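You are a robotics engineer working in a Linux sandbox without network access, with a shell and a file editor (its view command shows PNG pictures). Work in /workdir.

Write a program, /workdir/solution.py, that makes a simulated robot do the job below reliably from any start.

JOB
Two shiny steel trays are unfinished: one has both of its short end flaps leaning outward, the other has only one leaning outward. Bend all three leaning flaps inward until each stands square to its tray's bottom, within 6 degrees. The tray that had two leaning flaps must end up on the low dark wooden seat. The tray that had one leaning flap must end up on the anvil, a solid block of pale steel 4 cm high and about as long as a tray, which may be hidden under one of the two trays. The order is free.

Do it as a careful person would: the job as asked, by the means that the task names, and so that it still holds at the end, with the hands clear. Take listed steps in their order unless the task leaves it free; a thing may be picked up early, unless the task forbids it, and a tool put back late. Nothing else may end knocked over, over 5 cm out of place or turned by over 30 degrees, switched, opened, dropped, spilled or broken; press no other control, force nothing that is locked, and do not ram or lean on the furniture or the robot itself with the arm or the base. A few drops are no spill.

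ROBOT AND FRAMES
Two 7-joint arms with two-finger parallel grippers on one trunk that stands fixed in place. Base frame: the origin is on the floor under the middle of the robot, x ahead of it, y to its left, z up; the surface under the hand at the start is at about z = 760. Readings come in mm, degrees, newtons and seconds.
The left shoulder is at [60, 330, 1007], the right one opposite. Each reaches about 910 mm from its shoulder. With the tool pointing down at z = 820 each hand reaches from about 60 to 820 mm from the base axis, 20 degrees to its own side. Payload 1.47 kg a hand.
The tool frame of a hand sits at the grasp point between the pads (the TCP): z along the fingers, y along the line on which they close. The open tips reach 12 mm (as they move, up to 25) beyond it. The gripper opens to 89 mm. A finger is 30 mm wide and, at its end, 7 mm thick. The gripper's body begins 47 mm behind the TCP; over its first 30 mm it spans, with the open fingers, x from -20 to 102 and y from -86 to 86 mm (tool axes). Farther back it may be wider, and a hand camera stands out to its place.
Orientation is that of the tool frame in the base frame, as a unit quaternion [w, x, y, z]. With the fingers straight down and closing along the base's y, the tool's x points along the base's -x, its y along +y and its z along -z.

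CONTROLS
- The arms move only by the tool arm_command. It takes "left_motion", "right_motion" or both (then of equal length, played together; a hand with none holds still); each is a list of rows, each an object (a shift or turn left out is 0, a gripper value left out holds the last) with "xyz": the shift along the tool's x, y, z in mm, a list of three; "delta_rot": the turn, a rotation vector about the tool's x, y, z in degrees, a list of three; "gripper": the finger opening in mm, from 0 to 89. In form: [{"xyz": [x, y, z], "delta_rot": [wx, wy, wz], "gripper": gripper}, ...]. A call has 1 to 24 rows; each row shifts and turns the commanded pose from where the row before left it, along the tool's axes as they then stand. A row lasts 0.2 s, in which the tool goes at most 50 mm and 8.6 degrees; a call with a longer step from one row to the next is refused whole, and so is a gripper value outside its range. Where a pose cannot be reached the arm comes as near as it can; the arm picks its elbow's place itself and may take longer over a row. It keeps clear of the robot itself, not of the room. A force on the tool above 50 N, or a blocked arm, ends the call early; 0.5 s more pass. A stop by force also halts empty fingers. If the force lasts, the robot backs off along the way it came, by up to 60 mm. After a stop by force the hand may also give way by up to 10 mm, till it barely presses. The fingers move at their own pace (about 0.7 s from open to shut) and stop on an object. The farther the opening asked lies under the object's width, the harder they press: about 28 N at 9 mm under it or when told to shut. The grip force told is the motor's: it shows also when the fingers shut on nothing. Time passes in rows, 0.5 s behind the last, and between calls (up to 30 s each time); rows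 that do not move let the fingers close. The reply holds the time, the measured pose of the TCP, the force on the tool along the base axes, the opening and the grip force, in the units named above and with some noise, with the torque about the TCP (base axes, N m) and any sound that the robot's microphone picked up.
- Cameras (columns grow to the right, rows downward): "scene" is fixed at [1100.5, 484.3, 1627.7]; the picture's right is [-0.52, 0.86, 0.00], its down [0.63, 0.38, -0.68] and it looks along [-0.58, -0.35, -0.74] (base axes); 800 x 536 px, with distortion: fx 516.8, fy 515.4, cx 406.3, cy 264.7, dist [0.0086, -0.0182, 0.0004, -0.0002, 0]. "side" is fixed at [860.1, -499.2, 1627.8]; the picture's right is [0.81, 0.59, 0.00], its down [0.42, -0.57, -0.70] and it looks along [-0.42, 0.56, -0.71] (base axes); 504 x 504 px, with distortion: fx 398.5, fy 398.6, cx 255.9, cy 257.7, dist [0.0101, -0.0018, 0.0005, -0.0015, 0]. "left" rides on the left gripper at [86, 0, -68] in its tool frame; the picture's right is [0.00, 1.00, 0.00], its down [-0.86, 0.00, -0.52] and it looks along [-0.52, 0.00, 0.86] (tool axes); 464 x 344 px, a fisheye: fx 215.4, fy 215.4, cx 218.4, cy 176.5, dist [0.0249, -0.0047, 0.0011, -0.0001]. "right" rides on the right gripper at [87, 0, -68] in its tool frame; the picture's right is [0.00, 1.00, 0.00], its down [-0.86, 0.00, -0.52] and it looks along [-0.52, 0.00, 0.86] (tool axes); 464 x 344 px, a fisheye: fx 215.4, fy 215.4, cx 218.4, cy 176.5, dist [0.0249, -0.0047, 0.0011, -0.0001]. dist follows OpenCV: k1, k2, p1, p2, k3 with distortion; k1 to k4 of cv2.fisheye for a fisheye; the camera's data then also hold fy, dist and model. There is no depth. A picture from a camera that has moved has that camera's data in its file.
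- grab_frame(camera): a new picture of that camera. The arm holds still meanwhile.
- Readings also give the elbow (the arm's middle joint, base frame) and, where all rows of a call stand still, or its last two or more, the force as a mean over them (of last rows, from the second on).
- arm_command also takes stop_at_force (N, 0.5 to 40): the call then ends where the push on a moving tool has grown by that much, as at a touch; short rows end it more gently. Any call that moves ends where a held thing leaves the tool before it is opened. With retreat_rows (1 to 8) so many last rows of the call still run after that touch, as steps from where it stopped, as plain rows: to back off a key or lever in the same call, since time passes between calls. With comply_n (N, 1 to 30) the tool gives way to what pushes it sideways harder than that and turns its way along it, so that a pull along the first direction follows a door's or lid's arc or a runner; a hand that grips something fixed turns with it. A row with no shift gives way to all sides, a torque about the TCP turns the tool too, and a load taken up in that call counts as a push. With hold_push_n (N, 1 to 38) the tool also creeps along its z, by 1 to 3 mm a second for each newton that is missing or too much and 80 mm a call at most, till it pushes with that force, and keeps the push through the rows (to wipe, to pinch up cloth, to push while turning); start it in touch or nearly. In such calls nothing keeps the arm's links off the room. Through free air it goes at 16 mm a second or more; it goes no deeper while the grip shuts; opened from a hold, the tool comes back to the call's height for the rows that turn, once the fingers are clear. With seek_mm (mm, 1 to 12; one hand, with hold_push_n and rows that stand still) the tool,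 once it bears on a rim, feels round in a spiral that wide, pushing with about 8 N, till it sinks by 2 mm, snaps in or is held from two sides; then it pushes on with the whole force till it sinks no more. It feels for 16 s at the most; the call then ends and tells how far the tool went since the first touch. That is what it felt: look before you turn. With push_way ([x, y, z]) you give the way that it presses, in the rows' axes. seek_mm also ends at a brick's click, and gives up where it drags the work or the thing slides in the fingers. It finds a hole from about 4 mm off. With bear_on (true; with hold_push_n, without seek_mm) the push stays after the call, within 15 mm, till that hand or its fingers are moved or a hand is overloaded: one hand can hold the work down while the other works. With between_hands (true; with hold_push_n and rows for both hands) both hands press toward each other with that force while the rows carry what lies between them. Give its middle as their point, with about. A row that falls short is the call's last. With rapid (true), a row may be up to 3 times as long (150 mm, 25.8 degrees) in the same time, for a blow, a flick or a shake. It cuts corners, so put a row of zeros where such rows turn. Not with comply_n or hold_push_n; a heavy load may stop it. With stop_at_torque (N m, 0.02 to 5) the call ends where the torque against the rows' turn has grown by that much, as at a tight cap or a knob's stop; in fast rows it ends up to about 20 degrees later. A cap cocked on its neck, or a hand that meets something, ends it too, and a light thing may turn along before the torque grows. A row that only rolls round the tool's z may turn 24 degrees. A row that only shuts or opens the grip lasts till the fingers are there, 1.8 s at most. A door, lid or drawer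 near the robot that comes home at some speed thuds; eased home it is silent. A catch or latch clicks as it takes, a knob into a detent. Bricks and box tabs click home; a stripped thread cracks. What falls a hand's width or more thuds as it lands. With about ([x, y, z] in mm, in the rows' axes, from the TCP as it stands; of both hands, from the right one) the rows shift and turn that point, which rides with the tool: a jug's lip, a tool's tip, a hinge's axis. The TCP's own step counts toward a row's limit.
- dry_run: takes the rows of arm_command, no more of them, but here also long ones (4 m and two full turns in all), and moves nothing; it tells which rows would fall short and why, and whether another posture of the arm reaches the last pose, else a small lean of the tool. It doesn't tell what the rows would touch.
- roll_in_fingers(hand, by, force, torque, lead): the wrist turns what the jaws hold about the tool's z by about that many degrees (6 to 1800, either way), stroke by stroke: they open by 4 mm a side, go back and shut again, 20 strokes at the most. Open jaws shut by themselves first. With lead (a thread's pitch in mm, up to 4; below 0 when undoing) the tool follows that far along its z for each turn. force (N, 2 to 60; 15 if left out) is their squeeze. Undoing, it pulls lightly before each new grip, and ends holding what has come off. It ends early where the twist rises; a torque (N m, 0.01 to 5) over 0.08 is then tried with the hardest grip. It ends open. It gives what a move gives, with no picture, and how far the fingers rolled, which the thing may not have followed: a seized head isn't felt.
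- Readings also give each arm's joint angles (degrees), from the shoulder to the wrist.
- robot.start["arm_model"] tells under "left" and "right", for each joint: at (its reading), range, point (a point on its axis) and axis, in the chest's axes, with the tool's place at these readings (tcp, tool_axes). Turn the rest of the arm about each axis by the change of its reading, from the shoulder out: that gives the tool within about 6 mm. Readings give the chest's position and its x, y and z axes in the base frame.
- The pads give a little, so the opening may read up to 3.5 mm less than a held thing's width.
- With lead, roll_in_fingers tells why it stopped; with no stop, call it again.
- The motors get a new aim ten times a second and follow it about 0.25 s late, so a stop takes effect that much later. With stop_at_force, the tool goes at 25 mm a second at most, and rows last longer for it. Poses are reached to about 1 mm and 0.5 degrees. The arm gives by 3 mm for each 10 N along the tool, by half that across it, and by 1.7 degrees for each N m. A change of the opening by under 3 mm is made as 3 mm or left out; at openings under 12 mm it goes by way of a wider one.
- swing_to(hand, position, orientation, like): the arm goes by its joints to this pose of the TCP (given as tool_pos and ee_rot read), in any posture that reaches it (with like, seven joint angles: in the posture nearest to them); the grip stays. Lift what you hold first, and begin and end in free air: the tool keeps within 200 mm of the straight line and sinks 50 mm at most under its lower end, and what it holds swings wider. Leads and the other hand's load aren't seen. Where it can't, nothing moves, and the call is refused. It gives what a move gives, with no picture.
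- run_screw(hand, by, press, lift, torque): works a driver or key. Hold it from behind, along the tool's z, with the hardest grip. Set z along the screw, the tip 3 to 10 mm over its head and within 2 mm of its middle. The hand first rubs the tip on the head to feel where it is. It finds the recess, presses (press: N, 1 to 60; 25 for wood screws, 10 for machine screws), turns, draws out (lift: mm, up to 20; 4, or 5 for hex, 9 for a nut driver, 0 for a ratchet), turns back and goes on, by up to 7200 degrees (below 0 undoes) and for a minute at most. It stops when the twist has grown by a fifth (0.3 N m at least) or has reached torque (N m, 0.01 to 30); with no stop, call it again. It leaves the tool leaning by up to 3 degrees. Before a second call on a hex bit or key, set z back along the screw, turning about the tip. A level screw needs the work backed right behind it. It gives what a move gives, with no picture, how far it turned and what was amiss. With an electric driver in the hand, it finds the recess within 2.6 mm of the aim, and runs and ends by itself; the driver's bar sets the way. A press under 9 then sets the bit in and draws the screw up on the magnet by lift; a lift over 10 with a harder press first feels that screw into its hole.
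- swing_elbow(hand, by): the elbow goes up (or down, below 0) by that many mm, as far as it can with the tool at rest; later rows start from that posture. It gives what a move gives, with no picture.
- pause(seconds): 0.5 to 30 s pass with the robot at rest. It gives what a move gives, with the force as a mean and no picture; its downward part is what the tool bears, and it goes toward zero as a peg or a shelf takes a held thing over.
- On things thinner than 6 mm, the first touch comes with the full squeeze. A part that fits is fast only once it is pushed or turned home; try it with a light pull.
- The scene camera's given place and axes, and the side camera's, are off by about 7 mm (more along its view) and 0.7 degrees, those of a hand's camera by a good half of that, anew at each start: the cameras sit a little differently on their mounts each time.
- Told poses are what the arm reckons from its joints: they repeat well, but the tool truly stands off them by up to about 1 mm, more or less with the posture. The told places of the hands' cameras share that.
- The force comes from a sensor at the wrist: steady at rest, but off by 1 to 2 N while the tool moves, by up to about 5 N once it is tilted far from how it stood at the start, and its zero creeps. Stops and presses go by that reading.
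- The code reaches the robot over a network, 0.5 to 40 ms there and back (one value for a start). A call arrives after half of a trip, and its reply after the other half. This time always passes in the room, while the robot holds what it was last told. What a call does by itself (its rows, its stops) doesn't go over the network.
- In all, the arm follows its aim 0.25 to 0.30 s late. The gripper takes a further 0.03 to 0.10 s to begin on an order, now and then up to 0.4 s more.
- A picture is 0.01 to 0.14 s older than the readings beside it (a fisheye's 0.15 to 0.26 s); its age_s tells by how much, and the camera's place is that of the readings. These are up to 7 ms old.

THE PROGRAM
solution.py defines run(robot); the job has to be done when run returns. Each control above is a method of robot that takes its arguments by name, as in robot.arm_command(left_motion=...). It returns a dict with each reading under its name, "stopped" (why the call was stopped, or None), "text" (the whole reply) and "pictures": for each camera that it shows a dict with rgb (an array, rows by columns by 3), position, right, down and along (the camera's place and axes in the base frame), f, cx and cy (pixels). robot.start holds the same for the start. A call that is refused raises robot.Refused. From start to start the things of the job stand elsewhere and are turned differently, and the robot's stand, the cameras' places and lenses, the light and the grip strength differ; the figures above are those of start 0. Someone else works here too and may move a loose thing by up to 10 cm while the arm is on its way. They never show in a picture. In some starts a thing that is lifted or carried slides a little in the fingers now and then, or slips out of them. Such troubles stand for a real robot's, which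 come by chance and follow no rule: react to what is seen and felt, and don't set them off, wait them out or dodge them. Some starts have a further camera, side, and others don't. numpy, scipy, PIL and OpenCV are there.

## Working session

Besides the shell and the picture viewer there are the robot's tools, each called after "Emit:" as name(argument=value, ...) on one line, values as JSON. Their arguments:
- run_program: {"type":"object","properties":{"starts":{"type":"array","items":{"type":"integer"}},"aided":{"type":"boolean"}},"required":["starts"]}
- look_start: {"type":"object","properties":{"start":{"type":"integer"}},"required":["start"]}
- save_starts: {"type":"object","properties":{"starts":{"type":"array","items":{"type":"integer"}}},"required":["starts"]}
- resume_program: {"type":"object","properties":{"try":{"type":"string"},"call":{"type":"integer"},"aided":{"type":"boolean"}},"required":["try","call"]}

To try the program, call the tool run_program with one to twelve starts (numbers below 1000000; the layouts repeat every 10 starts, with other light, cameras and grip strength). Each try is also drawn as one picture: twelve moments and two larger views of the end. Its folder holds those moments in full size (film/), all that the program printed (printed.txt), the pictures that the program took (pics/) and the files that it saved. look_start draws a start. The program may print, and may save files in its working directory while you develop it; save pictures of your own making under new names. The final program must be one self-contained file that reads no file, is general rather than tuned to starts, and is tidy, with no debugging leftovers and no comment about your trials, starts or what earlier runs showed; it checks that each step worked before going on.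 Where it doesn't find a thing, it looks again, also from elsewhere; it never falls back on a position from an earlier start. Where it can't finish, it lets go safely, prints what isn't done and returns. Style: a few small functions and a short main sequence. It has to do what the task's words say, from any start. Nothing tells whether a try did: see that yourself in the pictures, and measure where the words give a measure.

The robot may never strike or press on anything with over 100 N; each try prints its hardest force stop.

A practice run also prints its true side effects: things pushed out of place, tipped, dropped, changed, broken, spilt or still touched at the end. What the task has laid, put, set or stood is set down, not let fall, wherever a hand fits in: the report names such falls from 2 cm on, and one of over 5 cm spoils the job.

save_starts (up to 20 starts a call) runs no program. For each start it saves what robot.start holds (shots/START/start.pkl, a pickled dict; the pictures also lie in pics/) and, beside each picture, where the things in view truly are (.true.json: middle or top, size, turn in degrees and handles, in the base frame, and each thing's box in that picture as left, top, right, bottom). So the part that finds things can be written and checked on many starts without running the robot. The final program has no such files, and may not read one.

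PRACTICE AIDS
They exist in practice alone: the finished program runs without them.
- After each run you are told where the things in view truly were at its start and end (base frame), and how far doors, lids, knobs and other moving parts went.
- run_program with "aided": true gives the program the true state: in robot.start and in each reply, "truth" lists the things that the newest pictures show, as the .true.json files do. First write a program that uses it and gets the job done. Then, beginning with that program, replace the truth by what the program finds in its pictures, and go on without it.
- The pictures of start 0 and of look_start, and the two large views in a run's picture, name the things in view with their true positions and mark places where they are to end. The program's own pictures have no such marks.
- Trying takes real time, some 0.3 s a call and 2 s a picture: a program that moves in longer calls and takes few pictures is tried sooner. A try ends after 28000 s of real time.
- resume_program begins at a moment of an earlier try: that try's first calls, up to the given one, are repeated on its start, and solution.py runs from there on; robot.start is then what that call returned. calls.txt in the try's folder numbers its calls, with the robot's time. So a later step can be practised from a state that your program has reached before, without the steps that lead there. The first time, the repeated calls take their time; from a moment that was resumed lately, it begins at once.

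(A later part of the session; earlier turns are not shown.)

View /tmp/m0.png

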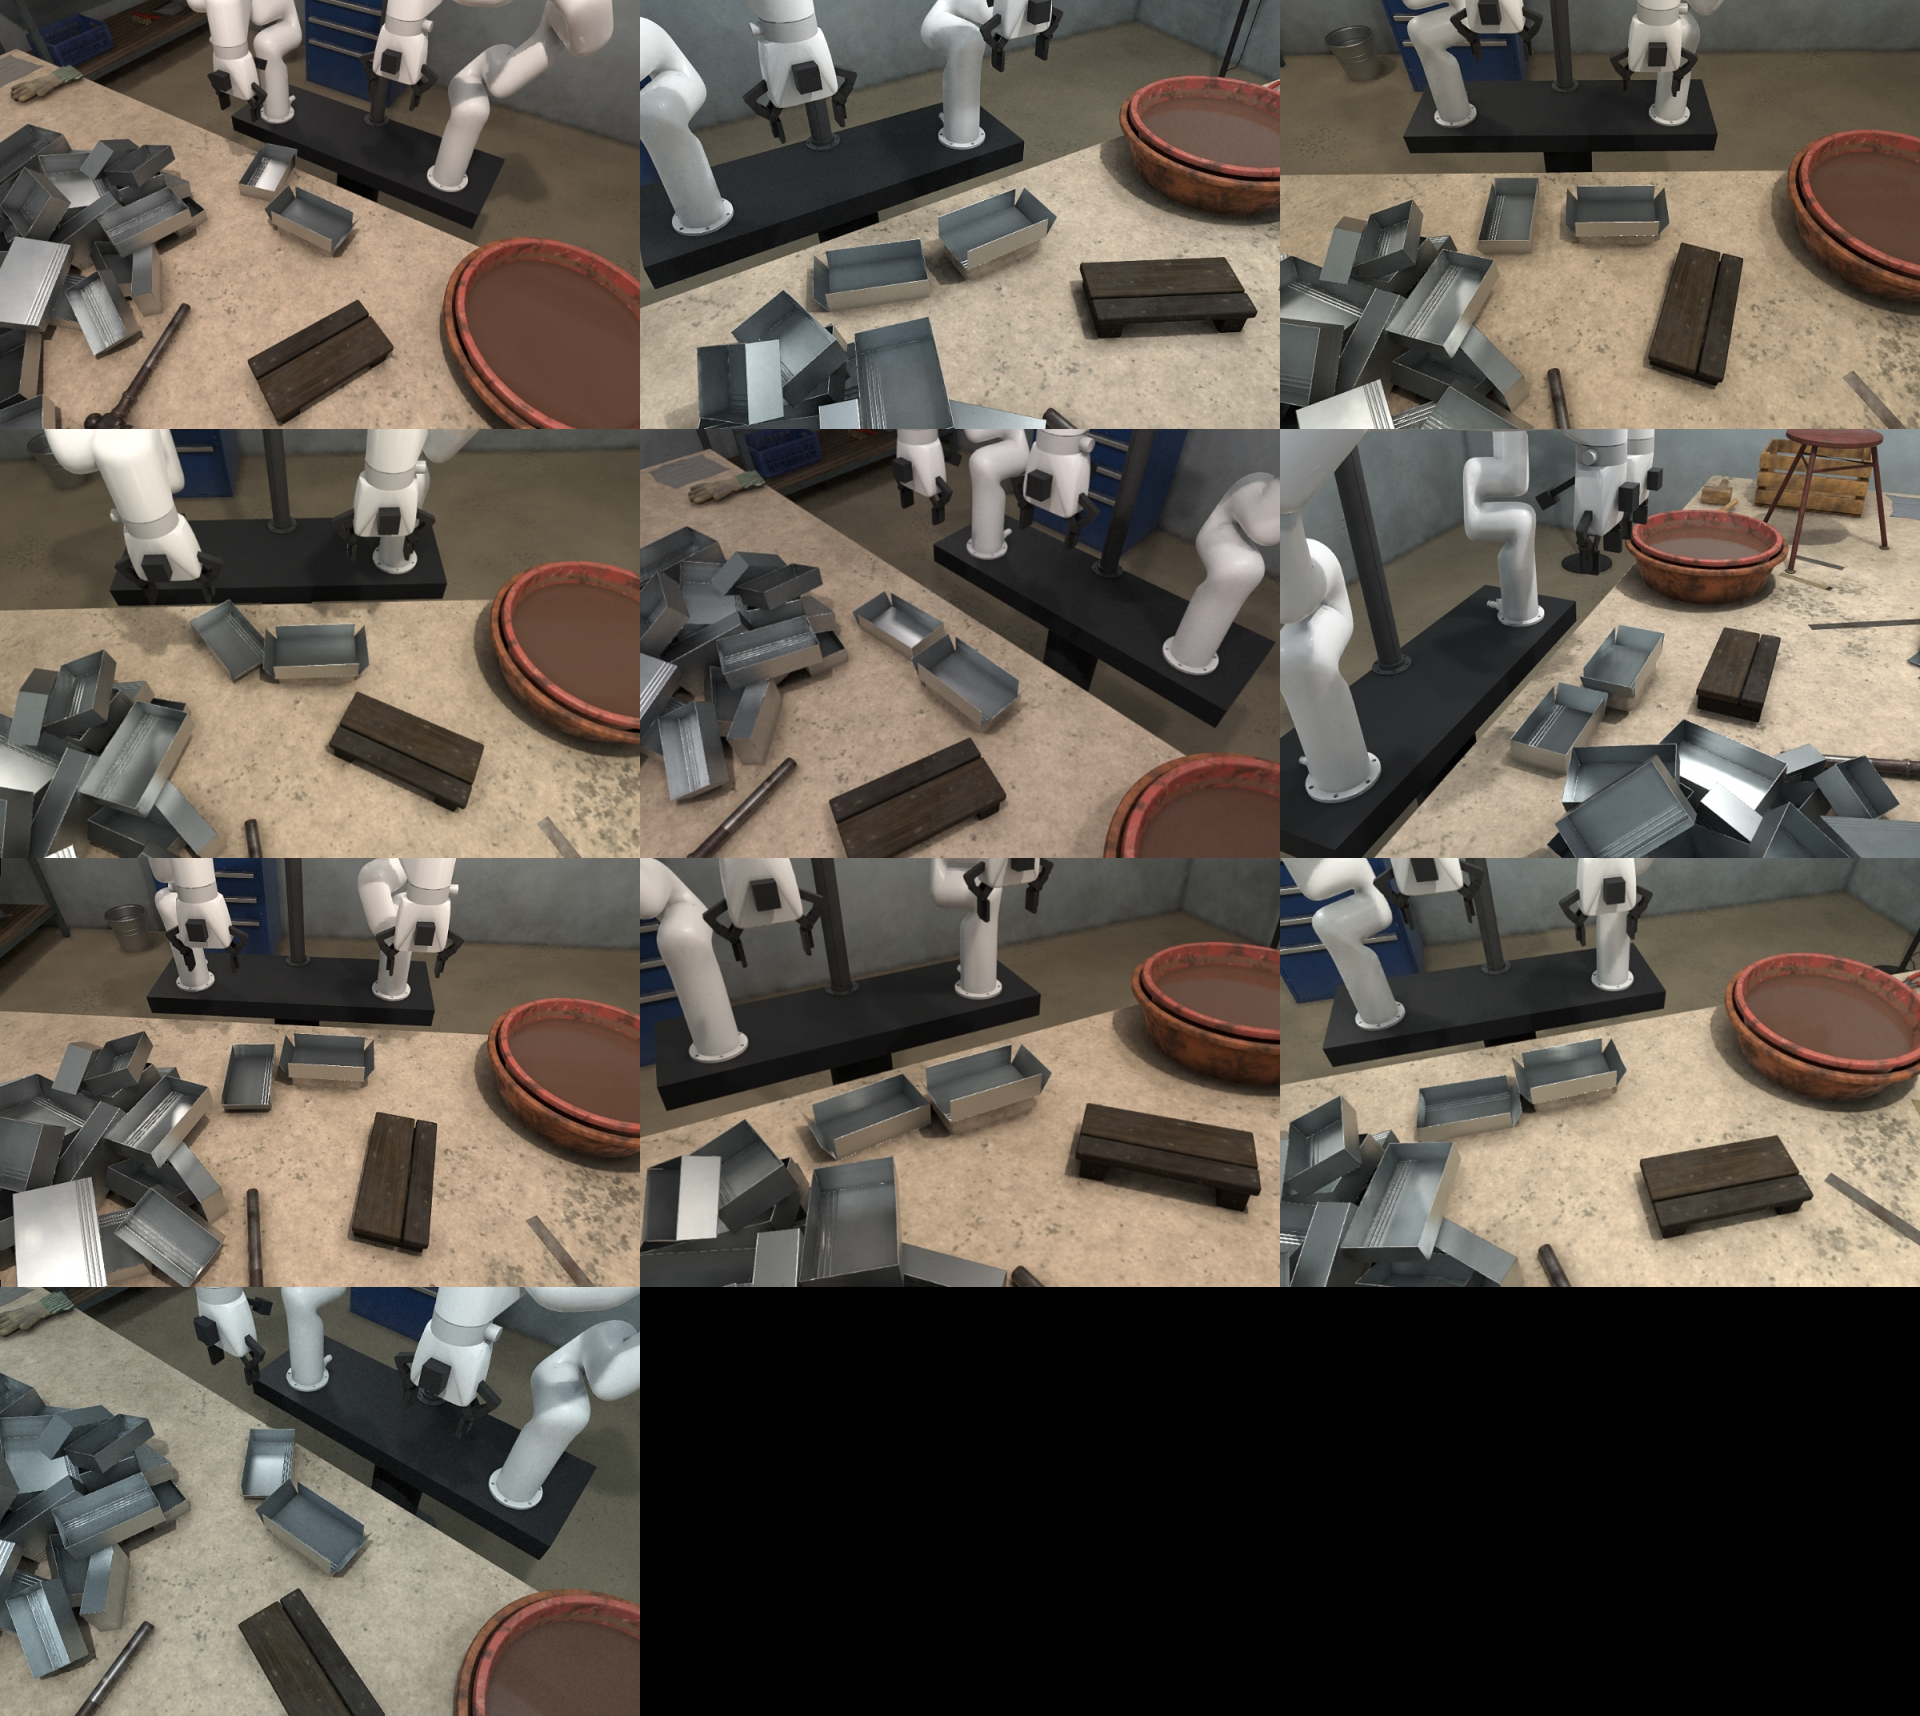

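```bash
cd /workdir; python - <<'E'
import cv2,numpy as np
a=cv2.imread('shots/1/pics/000_scene.png')[200:420,190:560]
b=cv2.imread('shots/7/pics/000_scene.png')[200:420,180:550]
cv2.imwrite('/tmp/z.png',cv2.resize(np.vstack([a,b]),None,fx=3.5,fy=3.5,interpolation=cv2.INTER_CUBIC))
ims=[]
for s in (0,1,2,3,4,5):
    ims.append(np.vstack([cv2.imread(f'shots/{s}/pics/000_{c}.png') for c in('left','right')]))
cv2.imwrite('/tmp/h.png',np.vstack([np.hstack(ims[:3]),np.hstack(ims[3:])]))
E
```

```text
(no output)
```

View /tmp/z.png

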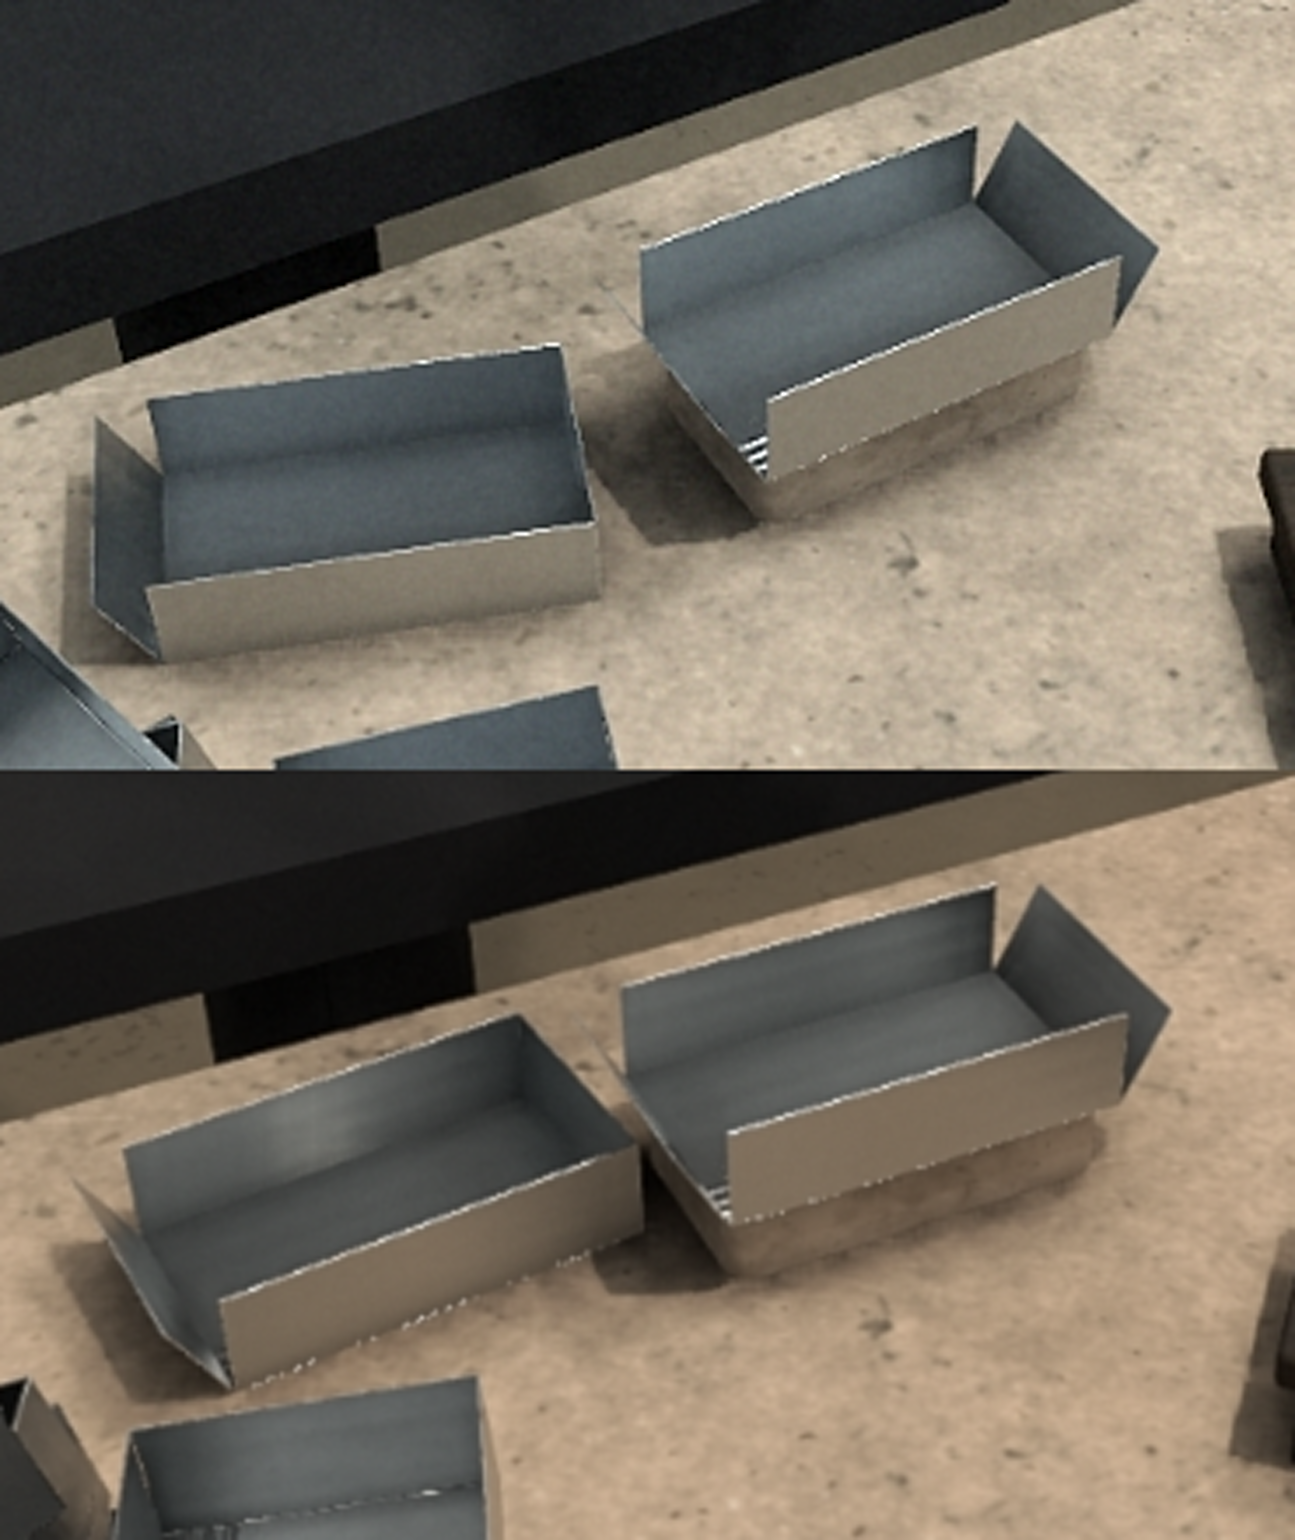

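View /tmp/h.png

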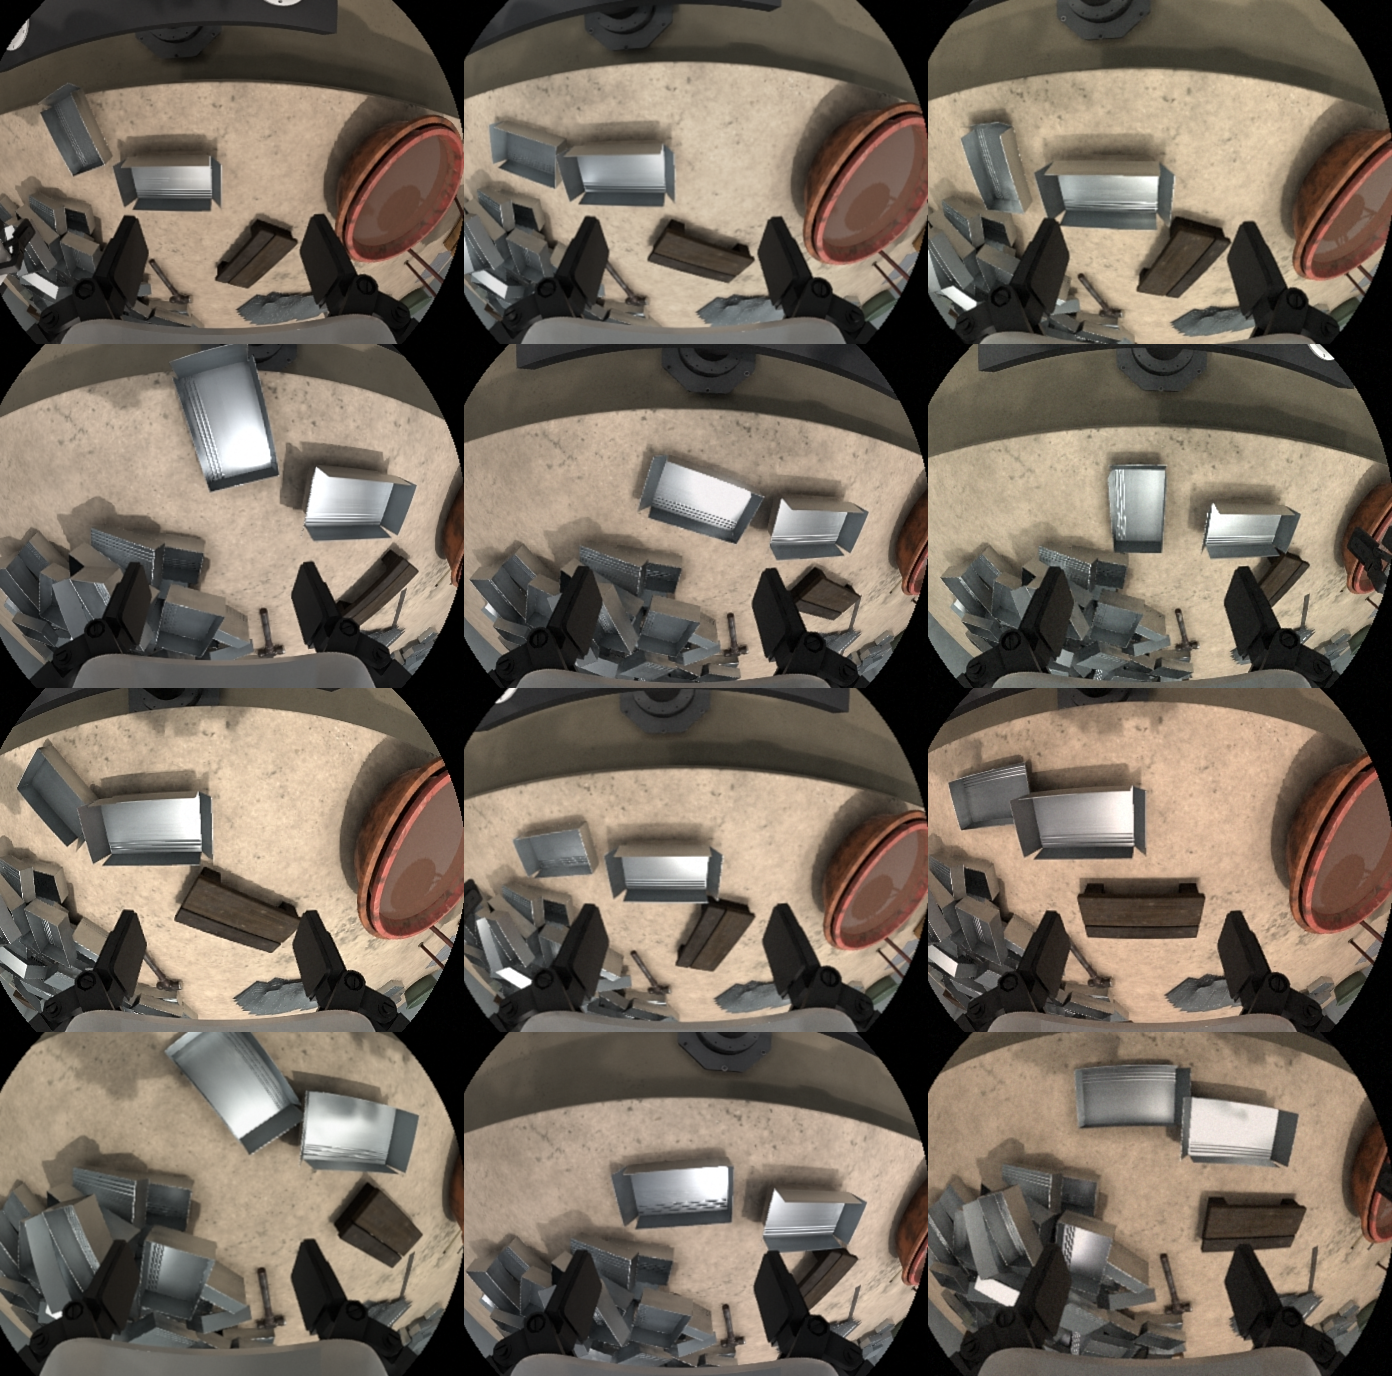

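```bash
mkdir -p /workdir/dev; cd /workdir; cat > dev/lib0.py <<'E'
import numpy as np, time, pickle
from scipy.spatial.transform import Rotation as Rot
np.set_printoptions(precision=1,suppress=True,linewidth=200)
def down(yaw):
    """tool down; tool x (camera side) points to heading yaw"""
    c,s=np.cos(np.radians(yaw)),np.sin(np.radians(yaw))
    x=np.array([c,s,0]);z=np.array([0,0,-1.]);return np.column_stack([x,np.cross(z,x),z])
class B:
    def __init__(s,r): s.r=r; s.last=r.start; s.truth=r.start.get('truth')
    def take(s,x):
        s.last=x
        if x.get('truth'): s.truth=x['truth']
        return x
    def pose(s,h):
        w,x,y,z=s.last[h+'_ee_rot'];return np.array(s.last[h+'_tool_pos'],float),Rot.from_quat([x,y,z,w]).as_matrix()
    def rows(s,h,p1,R1,n,g):
        p,R=s.pose(h); 
        if R1 is None:R1=R
        if p1 is None:p1=p
        rv=Rot.from_matrix(R.T@R1).as_rotvec()/n; d=(np.array(p1,float)-p)/n; out=[]
        for i in range(n):
            row={'xyz':(R.T@d).tolist(),'delta_rot':np.degrees(rv).tolist()}
            if g is not None: row['gripper']=g
            out.append(row);R=R@Rot.from_rotvec(rv).as_matrix()
        return out
    def go(s,step=30,still=0,**kw):
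        T={h:kw.pop(h) for h in('left','right') if h in kw}
        n=1
        for h,(p1,R1,g) in T.items():
            p,R=s.pose(h)
            if p1 is not None:n=max(n,np.linalg.norm(np.array(p1)-p)/step)
            if R1 is not None:n=max(n,np.degrees(Rot.from_matrix(R.T@R1).magnitude())/8)
        n=int(np.ceil(n))
        rows={h:s.rows(h,p1,R1,n,g)+[{}]*still for h,(p1,R1,g) in T.items()}
        for i in range(0,n+still,24):
            x=s.take(s.r.arm_command(**{h+'_motion':r[i:i+24] for h,r in rows.items()},**kw))
            if x['stopped']: print('STOP',x['stopped']);break
        return x
    def show(s,tag=''):
        x=s.last
        print(tag,'t',x['time_s'],*[f"{h} {x[h+'_tool_pos']} F {x[h+'_force']} w {x[h+'_gripper_width']} g {x[h+'_finger_force']}" for h in('left','right')])
    def things(s,name):
        t=s.truth['things'] if isinstance(s.truth,dict) else s.truth
        return [a for a in t if a['name']==name]
    def tr(s,cam='scene'):
        s.take(s.r.grab_frame(camera=cam))
        print('   flaps',[(a['pivot'],a['now']) for a in s.things('end flap')],'long',[a['now'] for a in s.things('long flap')],[(a['centre'],a['yaw'],a['tilt']) for n in('half-closed steel tray','unclosed steel tray') for a in s.things(n)])
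E
cat > dev/e1.py <<'E'
def run(robot):
    b=B(robot)
    c=np.array(b.things('half-closed steel tray')[0]['centre'])
    t=time.time()
    x=b.go(left=(c+[0,150,130],down(90),60),right=(c+[0,-150,130],down(-90),60))
    print(x['text'],list(x['pictures']),time.time()-t)
    b.show()
    b.take(robot.grab_frame(camera='left'));b.take(robot.grab_frame(camera='right'))
    b.go(left=(c+[0,138,35],down(90),60),right=(c+[0,-138,35],down(-90),60),still=2);b.show();b.tr()
    for d in range(130,100,-3):
        x=b.go(step=2,left=(c+[0,d,35],down(90),60),right=(c+[0,-d,35],down(-90),60),still=3);b.show(d);b.tr()
        if x['stopped'] or abs(x['left_force'][1])>42:break
    b.take(robot.grab_frame(camera='left'));b.take(robot.grab_frame(camera='right'))
    b.go(step=5,left=(c+[0,130,35],down(90),60),right=(c+[0,-130,35],down(-90),60),still=2);b.show();b.tr()
    b.go(left=(c+[0,150,130],down(90),60),right=(c+[0,-150,130],down(-90),60));b.tr()
E
cat dev/lib0.py dev/e1.py > solution.py
```

```text
(no output)
```

Emit:
run_program(starts=[2], aided=true)

```text
start 2: the program crashed; ended at 4 s after 3 calls; force stops 0; side effects: none; picture: runs/002_start2/film.png
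truly, at the start (base frame, mm): end flap middle [540.0, 49.0, 821.0], turned to 62.0 degrees (shut 0.0, open 90.0); end flap middle [540.0, 251.0, 821.0], turned to 62.0 degrees (shut 0.0, open 90.0); half-closed steel tray middle [540.0, 150.0, 800.0], turned -90.0 degrees; low wooden seat middle [775.0, 303.0, 789.0], turned -20.0 degrees; unclosed steel tray middle [519.0, -95.0, 760.0], turned 179.0 degrees; anvil block top [540.0, 150.0, 800.0], turned -90.0 degrees; end flap middle [418.0, -94.0, 781.0], turned to 62.0 degrees (shut 0.0, open 90.0); long flap middle [485.0, 150.0, 824.0], turned to 90.0 degrees (shut 0.0, open 90.0); long flap middle [595.0, 150.0, 824.0], turned to 90.0 degrees (shut 0.0, open 90.0); steel anvil block middle [540.0, 150.0, 780.0], turned -90.0 degrees; long flap middle [520.0, -40.0, 784.0], turned to 90.0 degrees (shut 0.0, open 90.0); long flap middle [518.0, -150.0, 784.0], turned to 90.0 degrees (shut 0.0, open 90.0); end flap middle [609.0, -96.0, 784.0], turned to 90.0 degrees (shut 0.0, open 90.0); small steel tray middle [690.0, -275.0, 917.0], turned -168.0 degrees
truly, at the end (base frame, mm): end flap middle [540.0, 49.0, 821.0], turned to 62.0 degrees (shut 0.0, open 90.0); end flap middle [540.0, 251.0, 821.0], turned to 62.0 degrees (shut 0.0, open 90.0); half-closed steel tray middle [540.0, 150.0, 800.0], turned -90.0 degrees; low wooden seat middle [775.0, 303.0, 789.0], turned -20.0 degrees; unclosed steel tray middle [519.0, -95.0, 760.0], turned 179.0 degrees; anvil block top [540.0, 150.0, 800.0], turned -90.0 degrees; end flap middle [418.0, -94.0, 781.0], turned to 62.0 degrees (shut 0.0, open 90.0); long flap middle [485.0, 150.0, 824.0], turned to 90.0 degrees (shut 0.0, open 90.0); long flap middle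 [520.0, -40.0, 784.0], turned to 90.0 degrees (shut 0.0, open 90.0); long flap middle [595.0, 150.0, 824.0], turned to 90.0 degrees (shut 0.0, open 90.0); steel anvil block middle [540.0, 150.0, 780.0], turned -90.0 degrees; long flap middle [518.0, -150.0, 784.0], turned to 90.0 degrees (shut 0.0, open 90.0); end flap middle [609.0, -96.0, 784.0], turned to 90.0 degrees (shut 0.0, open 90.0); small steel tray middle [690.0, -275.0, 917.0], turned -168.0 degrees; small steel tray middle [682.0, -204.0, 781.0], turned -101.0 degrees; small steel tray middle [658.0, -277.0, 811.0], turned -97.0 degrees
truly, parts that move: end flap turns from 0 (shut) to 90 (open) degrees: 62 at the start, 62 to 62 on the way, 62 at the end; end flap turns from 0 (shut) to 90 (open) degrees: 62 at the start, 62 to 62 on the way, 62 at the end; end flap turns from 0 (shut) to 90 (open) degrees: 62 at the start, 62 to 62 on the way, 62 at the end; long flap turns from 0 (shut) to 90 (open) degrees: 90 at the start, 90 to 90 on the way, 90 at the end; long flap turns from 0 (shut) to 90 (open) degrees: 90 at the start, 90 to 90 on the way, 90 at the end; long flap turns from 0 (shut) to 90 (open) degrees: 90 at the start, 90 to 90 on the way, 90 at the end; long flap turns from 0 (shut) to 90 (open) degrees: 90 at the start, 90 to 90 on the way, 90 at the end; end flap turns from 0 (shut) to 90 (open) degrees: 90 at the start, 90 to 90 on the way, 90 at the end
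time_s: 3.9
left_tool_pos: [493.3, 272.5, 972.3]
left_ee_rot: [0.0, 0.492, 0.871, 0.0]
left_force: [-0.4, -0.2, -0.1]
left_torque: [0.04, -0.07, -0.01]
left_gripper_width: 60.0
left_finger_force: 0.1
left_joint angles: [128.5, -99.4, -50.6, 115.0, -81.3, 129.5, -175.6]
left_elbow: [274.9, 535.1, 991.9]
left hand out of reach, approached as far as the arm can: row 8 (row 8: joint 7 at its end (1 is at the shoulder); short by 3.0 mm and 1.0 degrees)
right_tool_pos: [488.0, -25.5, 993.6]
right_ee_rot: [-0.002, -0.501, 0.866, 0.0]
right_force: [0.3, 0.2, -0.2]
right_torque: [-0.02, 0.05, -0.01]
right_gripper_width: 60.0
right_finger_force: 0.1
right_joint angles: [151.3, -54.7, -82.7, 96.3, -54.1, 92.4, -169.4]
right_elbow: [292.1, -396.9, 1181.8]
left joints allow a turn about the tool's z of: [0.0, -360.0]
right joints allow a turn about the tool's z of: [360.0, -10.0]
chest position: [-0.0, -0.1, 1007.1]
chest axes: [[1.0, -0.0001, 0.0], [0.0001, 1.0, 0.0], [0.0, 0.0, 1.0]] [] 4.538480997085571
 t 3.9 left [493.3, 272.5, 972.3] F [-0.4, -0.2, -0.1] w 60.0 g 0.1 right [488.0, -25.5, 993.6] F [0.3, 0.2, -0.2] w 60.0 g 0.1
Traceback (most recent call last):
  File "solution.py", line 56, in run
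    b.go(left=(c+[0,138,35],down(90),60),right=(c+[0,-138,35],down(-90),60),still=2);b.show();b.tr()
    ~~~~^^^^^^^^^^^^^^^^^^^^^^^^^^^^^^^^^^^^^^^^^^^^^^^^^^^^^^^^^^^^^^^^^^^^^^^^^^^^
  File "solution.py", line 30, in go
    p,R=s.pose(h)
        ~~~~~~^^^
  File "solution.py", line 15, in pose
    w,x,y,z=s.last[h+'_ee_rot'];return np.array(s.last[h+'_tool_pos'],float),Rot.from_quat([x,y,z,w]).as_matrix()
            ~~~~~~^^^^^^^^^^^^^
KeyError: 'left_ee_rot'
```

```bash
cd /workdir; cat > dev/kin.py <<'E'
import numpy as np
from scipy.spatial.transform import Rotation as Rot
class Kin:
    def __init__(s,start,h):
        m=start['arm_model'][h]; s.at=np.array(m['at']);s.rng=np.array(m['range'])
        C=np.array(start['chest axes']).T;c=np.array(start['chest position'])
        s.pt=np.array(m['point'])@C.T+c;s.ax=np.array(m['axis'])@C.T;s.ax/=np.linalg.norm(s.ax,axis=1)[:,None]
        s.tcp=C@np.array(m['tcp'])+c;s.R=C@np.array(m['tool_axes']).T
    def fk(s,q):
        R=np.eye(3);t=np.zeros(3);P=[];A=[]
        Rs=Rot.from_rotvec(s.ax*np.radians(q-s.at)[:,None]).as_matrix()
        for i in range(7):
            P.append(R@s.pt[i]+t);A.append(R@s.ax[i])
            t=t+R@(s.pt[i]-Rs[i]@s.pt[i]);R=R@Rs[i]
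        return R@s.tcp+t,R@s.R,np.array(P),np.array(A)
    def ik(s,p,R,q,n=60):
        q=np.array(q,float)
        for it in range(n):
            pp,RR,P,A=s.fk(q)
            e=np.r_[p-pp,300*Rot.from_matrix(R@RR.T).as_rotvec()]
            if np.linalg.norm(e)<.2:break
            J=np.vstack([np.cross(A,pp-P).T,300*A.T])
            dq=np.degrees(J.T@np.linalg.solve(J@J.T+100*np.eye(6),e))
            q=np.clip(q+dq*min(1,15/np.abs(dq).max()),s.rng[:,0],s.rng[:,1])
        return q,np.linalg.norm(e)
E
cat > /tmp/k.py <<'E'
import sys;sys.path.insert(0,'dev')
from lib0 import *;from kin import *
d=pickle.load(open('shots/0/start.pkl','rb'))
for h,sg in(('left',1),('right',-1)):
    k=Kin(d,h)
    p,R,P,A=k.fk(np.zeros(7));print(h,'zero',p,R.round(2).tolist());print(P.round(1).tolist());print(A.round(2).tolist())
for s in range(10):
    d=pickle.load(open(f'shots/{s}/start.pkl','rb'));print(d['left_joint angles'],d['right_joint angles'])
E
python /tmp/k.py; cat runs/002_start2/calls.txt; ls runs/002_start2 runs/002_start2/*/
```

```text
left zero [ -41.   330.  1889.3] [[-1.0, -0.0, 0.0], [0.0, -1.0, -0.0], [0.0, -0.0, 1.0]]
[[59.9, 330.0, 1007.0], [59.9, 330.0, 1007.0], [59.9, 330.0, 1300.0], [112.4, 330.0, 1300.0], [34.9, 329.9, 1642.4], [34.9, 329.9, 1642.4], [-41.1, 330.0, 1739.5]]
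[[0.0, 0.0, -1.0], [0.0, 1.0, 0.0], [-0.0, 0.0, -1.0], [0.0, 1.0, 0.0], [-0.0, -0.0, -1.0], [0.0, 1.0, 0.0], [-0.0, 0.0, -1.0]]
right zero [ -41.2 -329.9 1889.3] [[-1.0, -0.0, 0.0], [0.0, -1.0, 0.0], [0.0, 0.0, 1.0]]
[[59.7, -330.0, 1007.0], [59.7, -330.0, 1007.0], [59.8, -330.0, 1300.0], [112.3, -330.1, 1300.0], [34.8, -330.0, 1642.5], [34.8, -330.0, 1642.5], [-41.1, -330.0, 1739.5]]
[[0.0, 0.0, 1.0], [0.0, 1.0, 0.0], [0.0, 0.0, 1.0], [0.0, 1.0, -0.0], [-0.0, 0.0, 1.0], [0.0, 1.0, -0.0], [0.0, 0.0, 1.0]]
[63.3, -38.2, -24.2, 118.6, -14.7, 96.8, -138.0] [84.3, -18.1, -50.8, 116.4, -14.4, 75.8, -141.5]
[80.9, -51.4, -41.6, 121.7, -31.7, 99.8, -134.1] [57.0, -22.5, -19.3, 120.1, -7.3, 81.3, -139.8]
[77.3, -35.9, -45.0, 123.9, -24.7, 83.7, -138.9] [38.4, -12.0, -0.2, 104.2, -0.2, 87.7, -141.7]
[83.9, -39.0, -46.8, 119.4, -27.5, 89.6, -135.5] [21.5, -3.4, 4.1, 106.3, 0.2, 77.1, -154.6]
[48.9, -14.1, -10.2, 106.4, -2.4, 87.4, -140.8] [79.9, -33.0, -46.3, 120.8, -23.2, 83.7, -138.7]
[65.8, -27.2, -36.4, 117.9, -15.8, 84.7, -145.9] [26.9, 0.8, 6.3, 88.9, -0.1, 90.2, -146.7]
[-56.2, -25.3, 45.9, 117.9, 18.1, 80.8, 163.7] [30.9, -5.6, -0.9, 110.4, -0.1, 75.3, -150.0]
[37.0, -21.9, -14.9, 118.1, -5.6, 83.1, -156.2] [80.8, -30.2, -45.7, 114.9, -21.1, 87.4, -139.6]
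[85.5, -34.5, -48.1, 115.8, -25.0, 89.0, -136.5] [42.3, -12.5, -4.3, 101.3, -1.0, 91.4, -141.9]
[60.6, -34.1, -23.1, 120.2, -12.7, 91.7, -139.2] [80.2, -32.3, -46.5, 120.6, -23.0, 83.3, -138.7]
1 3.9 s arm_command
2 3.9 s grab_frame
3 4.0 s grab_frame
runs/002_start2:
calls.txt
film
film.png
pics
printed.txt
solution.py

runs/002_start2/film/:
00_0s.png
01_0s.png
02_0s.png
03_0s.png
04_0s.png
05_0s.png
06_4s.png
07_4s.png
08_4s.png
09_4s.png
10_4s.png
11_4s.png

runs/002_start2/pics/:
000_left.json
000_left.png
000_right.json
000_right.png
000_scene.json
000_scene.png
000_side.json
000_side.png
002_left.json
002_left.png
003_right.json
003_right.png
```

```bash
cd /workdir; python - <<'E'
s=open('dev/lib0.py').read()
s=s.replace("        s.last=x\n","        if 'left_ee_rot' in x: s.last=x\n")
s+='''
    def swing(s,h,p,R):
        k=Kin(s.r.start,h); sh=k.pt[0]; az=np.degrees(np.arctan2(p[1]-sh[1],p[0]-sh[0])); sg=k.ax[0][2]
        hd=(np.degrees(np.arctan2(R[1,0],R[0,0]))-az+180)%360-180
        q,e=k.ik(np.array(p,float),R,[sg*az,10,0,100,0,90,-sg*hd])
        x,y,z,w=Rot.from_matrix(R).as_quat()
        r=s.take(s.r.swing_to(hand=h,position=list(map(float,p)),orientation=[w,x,y,z],like=q.tolist()))
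        print('swing',h,q,e,r[h+'_joint angles'],r['time_s'],r['stopped'])
'''
open('dev/lib0.py','w').write(s)
s=open('dev/e1.py').read()
s=s.replace("    t=time.time()\n","    t=time.time()\n    b.swing('left',c+[0,200,250],down(60));b.swing('right',c+[0,-200,250],down(-60))\n")
open('dev/e1.py','w').write(s)
E
cat dev/kin.py dev/lib0.py dev/e1.py > solution.py
```

```text
(no output)
```

Emit:
run_program(starts=[2], aided=true)

```text
start 2: the program ran to its end; ended at 36 s after 33 calls; force stops 0; side effects: none; picture: runs/003_start2/film.png
truly, at the start (base frame, mm): end flap middle [540.0, 49.0, 821.0], turned to 62.0 degrees (shut 0.0, open 90.0); end flap middle [540.0, 251.0, 821.0], turned to 62.0 degrees (shut 0.0, open 90.0); half-closed steel tray middle [540.0, 150.0, 800.0], turned -90.0 degrees; low wooden seat middle [775.0, 303.0, 789.0], turned -20.0 degrees; unclosed steel tray middle [519.0, -95.0, 760.0], turned 179.0 degrees; anvil block top [540.0, 150.0, 800.0], turned -90.0 degrees; end flap middle [418.0, -94.0, 781.0], turned to 62.0 degrees (shut 0.0, open 90.0); long flap middle [485.0, 150.0, 824.0], turned to 90.0 degrees (shut 0.0, open 90.0); long flap middle [595.0, 150.0, 824.0], turned to 90.0 degrees (shut 0.0, open 90.0); steel anvil block middle [540.0, 150.0, 780.0], turned -90.0 degrees; long flap middle [520.0, -40.0, 784.0], turned to 90.0 degrees (shut 0.0, open 90.0); long flap middle [518.0, -150.0, 784.0], turned to 90.0 degrees (shut 0.0, open 90.0); end flap middle [609.0, -96.0, 784.0], turned to 90.0 degrees (shut 0.0, open 90.0); small steel tray middle [690.0, -275.0, 917.0], turned -168.0 degrees
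truly, at the end (base frame, mm): end flap middle [536.0, 61.0, 824.0], turned to 89.8 degrees (shut 0.0, open 90.0); end flap middle [538.0, 241.0, 824.0], turned to 89.6 degrees (shut 0.0, open 90.0); half-closed steel tray middle [537.0, 151.0, 800.0], turned -91.0 degrees; low wooden seat middle [775.0, 303.0, 789.0], turned -20.0 degrees; unclosed steel tray middle [519.0, -95.0, 760.0], turned 179.0 degrees; anvil block top [540.0, 150.0, 800.0], turned -90.0 degrees; end flap middle [418.0, -94.0, 781.0], turned to 62.0 degrees (shut 0.0, open 90.0); long flap middle [520.0, -40.0, 784.0], turned to 90.0 degrees (shut 0.0, open 90.0); end flap middle [609.0, -96.0, 784.0], turned to 90.0 degrees (shut 0.0, open 90.0); long flap middle [592.0, 150.0, 824.0], turned to 90.0 degrees (shut 0.0, open 90.0); long flap middle [482.0, 152.0, 824.0], turned to 90.0 degrees (shut 0.0, open 90.0); long flap middle [518.0, -150.0, 784.0], turned to 90.0 degrees (shut 0.0, open 90.0); steel anvil block middle [540.0, 150.0, 780.0], turned -90.0 degrees; small steel tray middle [682.0, -204.0, 781.0], turned -101.0 degrees; steel tray middle [796.0, -160.0, 870.0], turned 163.0 degrees; small steel tray middle [690.0, -275.0, 917.0], turned -168.0 degrees
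truly, parts that move: end flap turns from 0 (shut) to 90 (open) degrees: 62 at the start, 62 to 62 on the way, 62 at the end; end flap turns from 0 (shut) to 90 (open) degrees: 62 at the start, 62 to 62 on the way, 62 at the end; end flap turns from 0 (shut) to 90 (open) degrees: 62 at the start, 62 to 62 on the way, 62 at the end; long flap turns from 0 (shut) to 90 (open) degrees: 90 at the start, 90 to 90 on the way, 90 at the end; long flap turns from 0 (shut) to 90 (open) degrees: 90 at the start, 90 to 90 on the way, 90 at the end; long flap turns from 0 (shut) to 90 (open) degrees: 90 at the start, 90 to 90 on the way, 90 at the end; long flap turns from 0 (shut) to 90 (open) degrees: 90 at the start, 90 to 90 on the way, 90 at the end; end flap turns from 0 (shut) to 90 (open) degrees: 90 at the start, 90 to 90 on the way, 90 at the end
.0, 90.0] [([542.0, 151.0, 800.0], -90.0, 0), ([519.0, -95.0, 760.0], 179.0, 0)]
115 t 25.8 left [540.6, 263.0, 835.6] F [1.2, 21.2, 4.5] w 59.3 g 0.0 right [540.4, 38.4, 836.3] F [1.2, -20.1, 5.1] w 58.9 g 0.1
   flaps [([541.0, 60.0, 800.0], 81.8), ([542.0, 240.0, 800.0], 80.3), ([429.0, -94.0, 760.0], 62.0), ([609.0, -96.0, 760.0], 90.0)] long [90.0, 90.0, 90.0, 90.0] [([541.0, 150.0, 800.0], -90.0, 0), ([519.0, -95.0, 760.0], 179.0, 0)]
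112 t 27.2 left [539.9, 262.7, 835.4] F [0.4, 21.8, 4.8] w 59.3 g 0.1 right [540.6, 38.3, 835.8] F [0.1, -21.2, 6.9] w 59.7 g 0.0
   flaps [([541.0, 60.0, 800.0], 81.9), ([541.0, 240.0, 800.0], 80.5), ([429.0, -94.0, 760.0], 62.0), ([609.0, -96.0, 760.0], 90.0)] long [90.0, 90.0, 90.0, 90.0] [([541.0, 150.0, 800.0], -90.0, 0), ([519.0, -95.0, 760.0], 179.0, 0)]
109 t 28.8 left [539.8, 258.8, 835.5] F [-0.7, 21.4, 6.5] w 59.7 g 0.0 right [540.5, 39.8, 836.1] F [1.1, -22.1, 7.3] w 59.7 g 0.9
   flaps [([541.0, 60.0, 800.0], 83.8), ([541.0, 240.0, 800.0], 85.3), ([429.0, -94.0, 760.0], 62.0), ([609.0, -96.0, 760.0], 90.0)] long [90.0, 90.0, 90.0, 90.0] [([541.0, 150.0, 800.0], -90.0, 0), ([519.0, -95.0, 760.0], 179.0, 0)]
106 t 30.5 left [539.9, 255.7, 835.3] F [-0.9, 20.8, 6.7] w 60.0 g 0.7 right [540.4, 44.0, 835.2] F [2.4, -20.8, 7.2] w 60.0 g 1.1
   flaps [([541.0, 60.0, 800.0], 89.2), ([541.0, 240.0, 800.0], 89.0), ([429.0, -94.0, 760.0], 62.0), ([609.0, -96.0, 760.0], 90.0)] long [90.0, 90.0, 90.0, 90.0] [([541.0, 150.0, 800.0], -90.0, 0), ([519.0, -95.0, 760.0], 179.0, 0)]
103 t 32.1 left [539.9, 255.5, 834.8] F [-0.7, 24.0, 6.9] w 60.4 g 1.7 right [540.4, 44.4, 835.0] F [-0.2, -25.7, 8.5] w 60.4 g 1.7
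   flaps [([541.0, 60.0, 800.0], 89.8), ([541.0, 240.0, 800.0], 89.5), ([429.0, -94.0, 760.0], 62.0), ([609.0, -96.0, 760.0], 90.0)] long [90.0, 90.0, 90.0, 90.0] [([541.0, 150.0, 800.0], -90.0, 0), ([519.0, -95.0, 760.0], 179.0, 0)]
 t 34.2 left [538.5, 265.0, 831.1] F [-0.1, 0.2, -0.5] w 59.7 g 0.0 right [531.8, 35.9, 830.8] F [0.3, 0.0, -0.1] w 59.7 g 0.0
   flaps [([536.0, 61.0, 800.0], 89.8), ([538.0, 241.0, 800.0], 89.6), ([429.0, -94.0, 760.0], 62.0), ([609.0, -96.0, 760.0], 90.0)] long [90.0, 90.0, 90.0, 90.0] [([537.0, 151.0, 800.0], -91.0, 0), ([519.0, -95.0, 760.0], 179.0, 0)]
   flaps [([536.0, 61.0, 800.0], 89.8), ([538.0, 241.0, 800.0], 89.6), ([429.0, -94.0, 760.0], 62.0), ([609.0, -96.0, 760.0], 90.0)] long [90.0, 90.0, 90.0, 90.0] [([537.0, 151.0, 800.0], -91.0, 0), ([519.0, -95.0, 760.0], 179.0, 0)]
```

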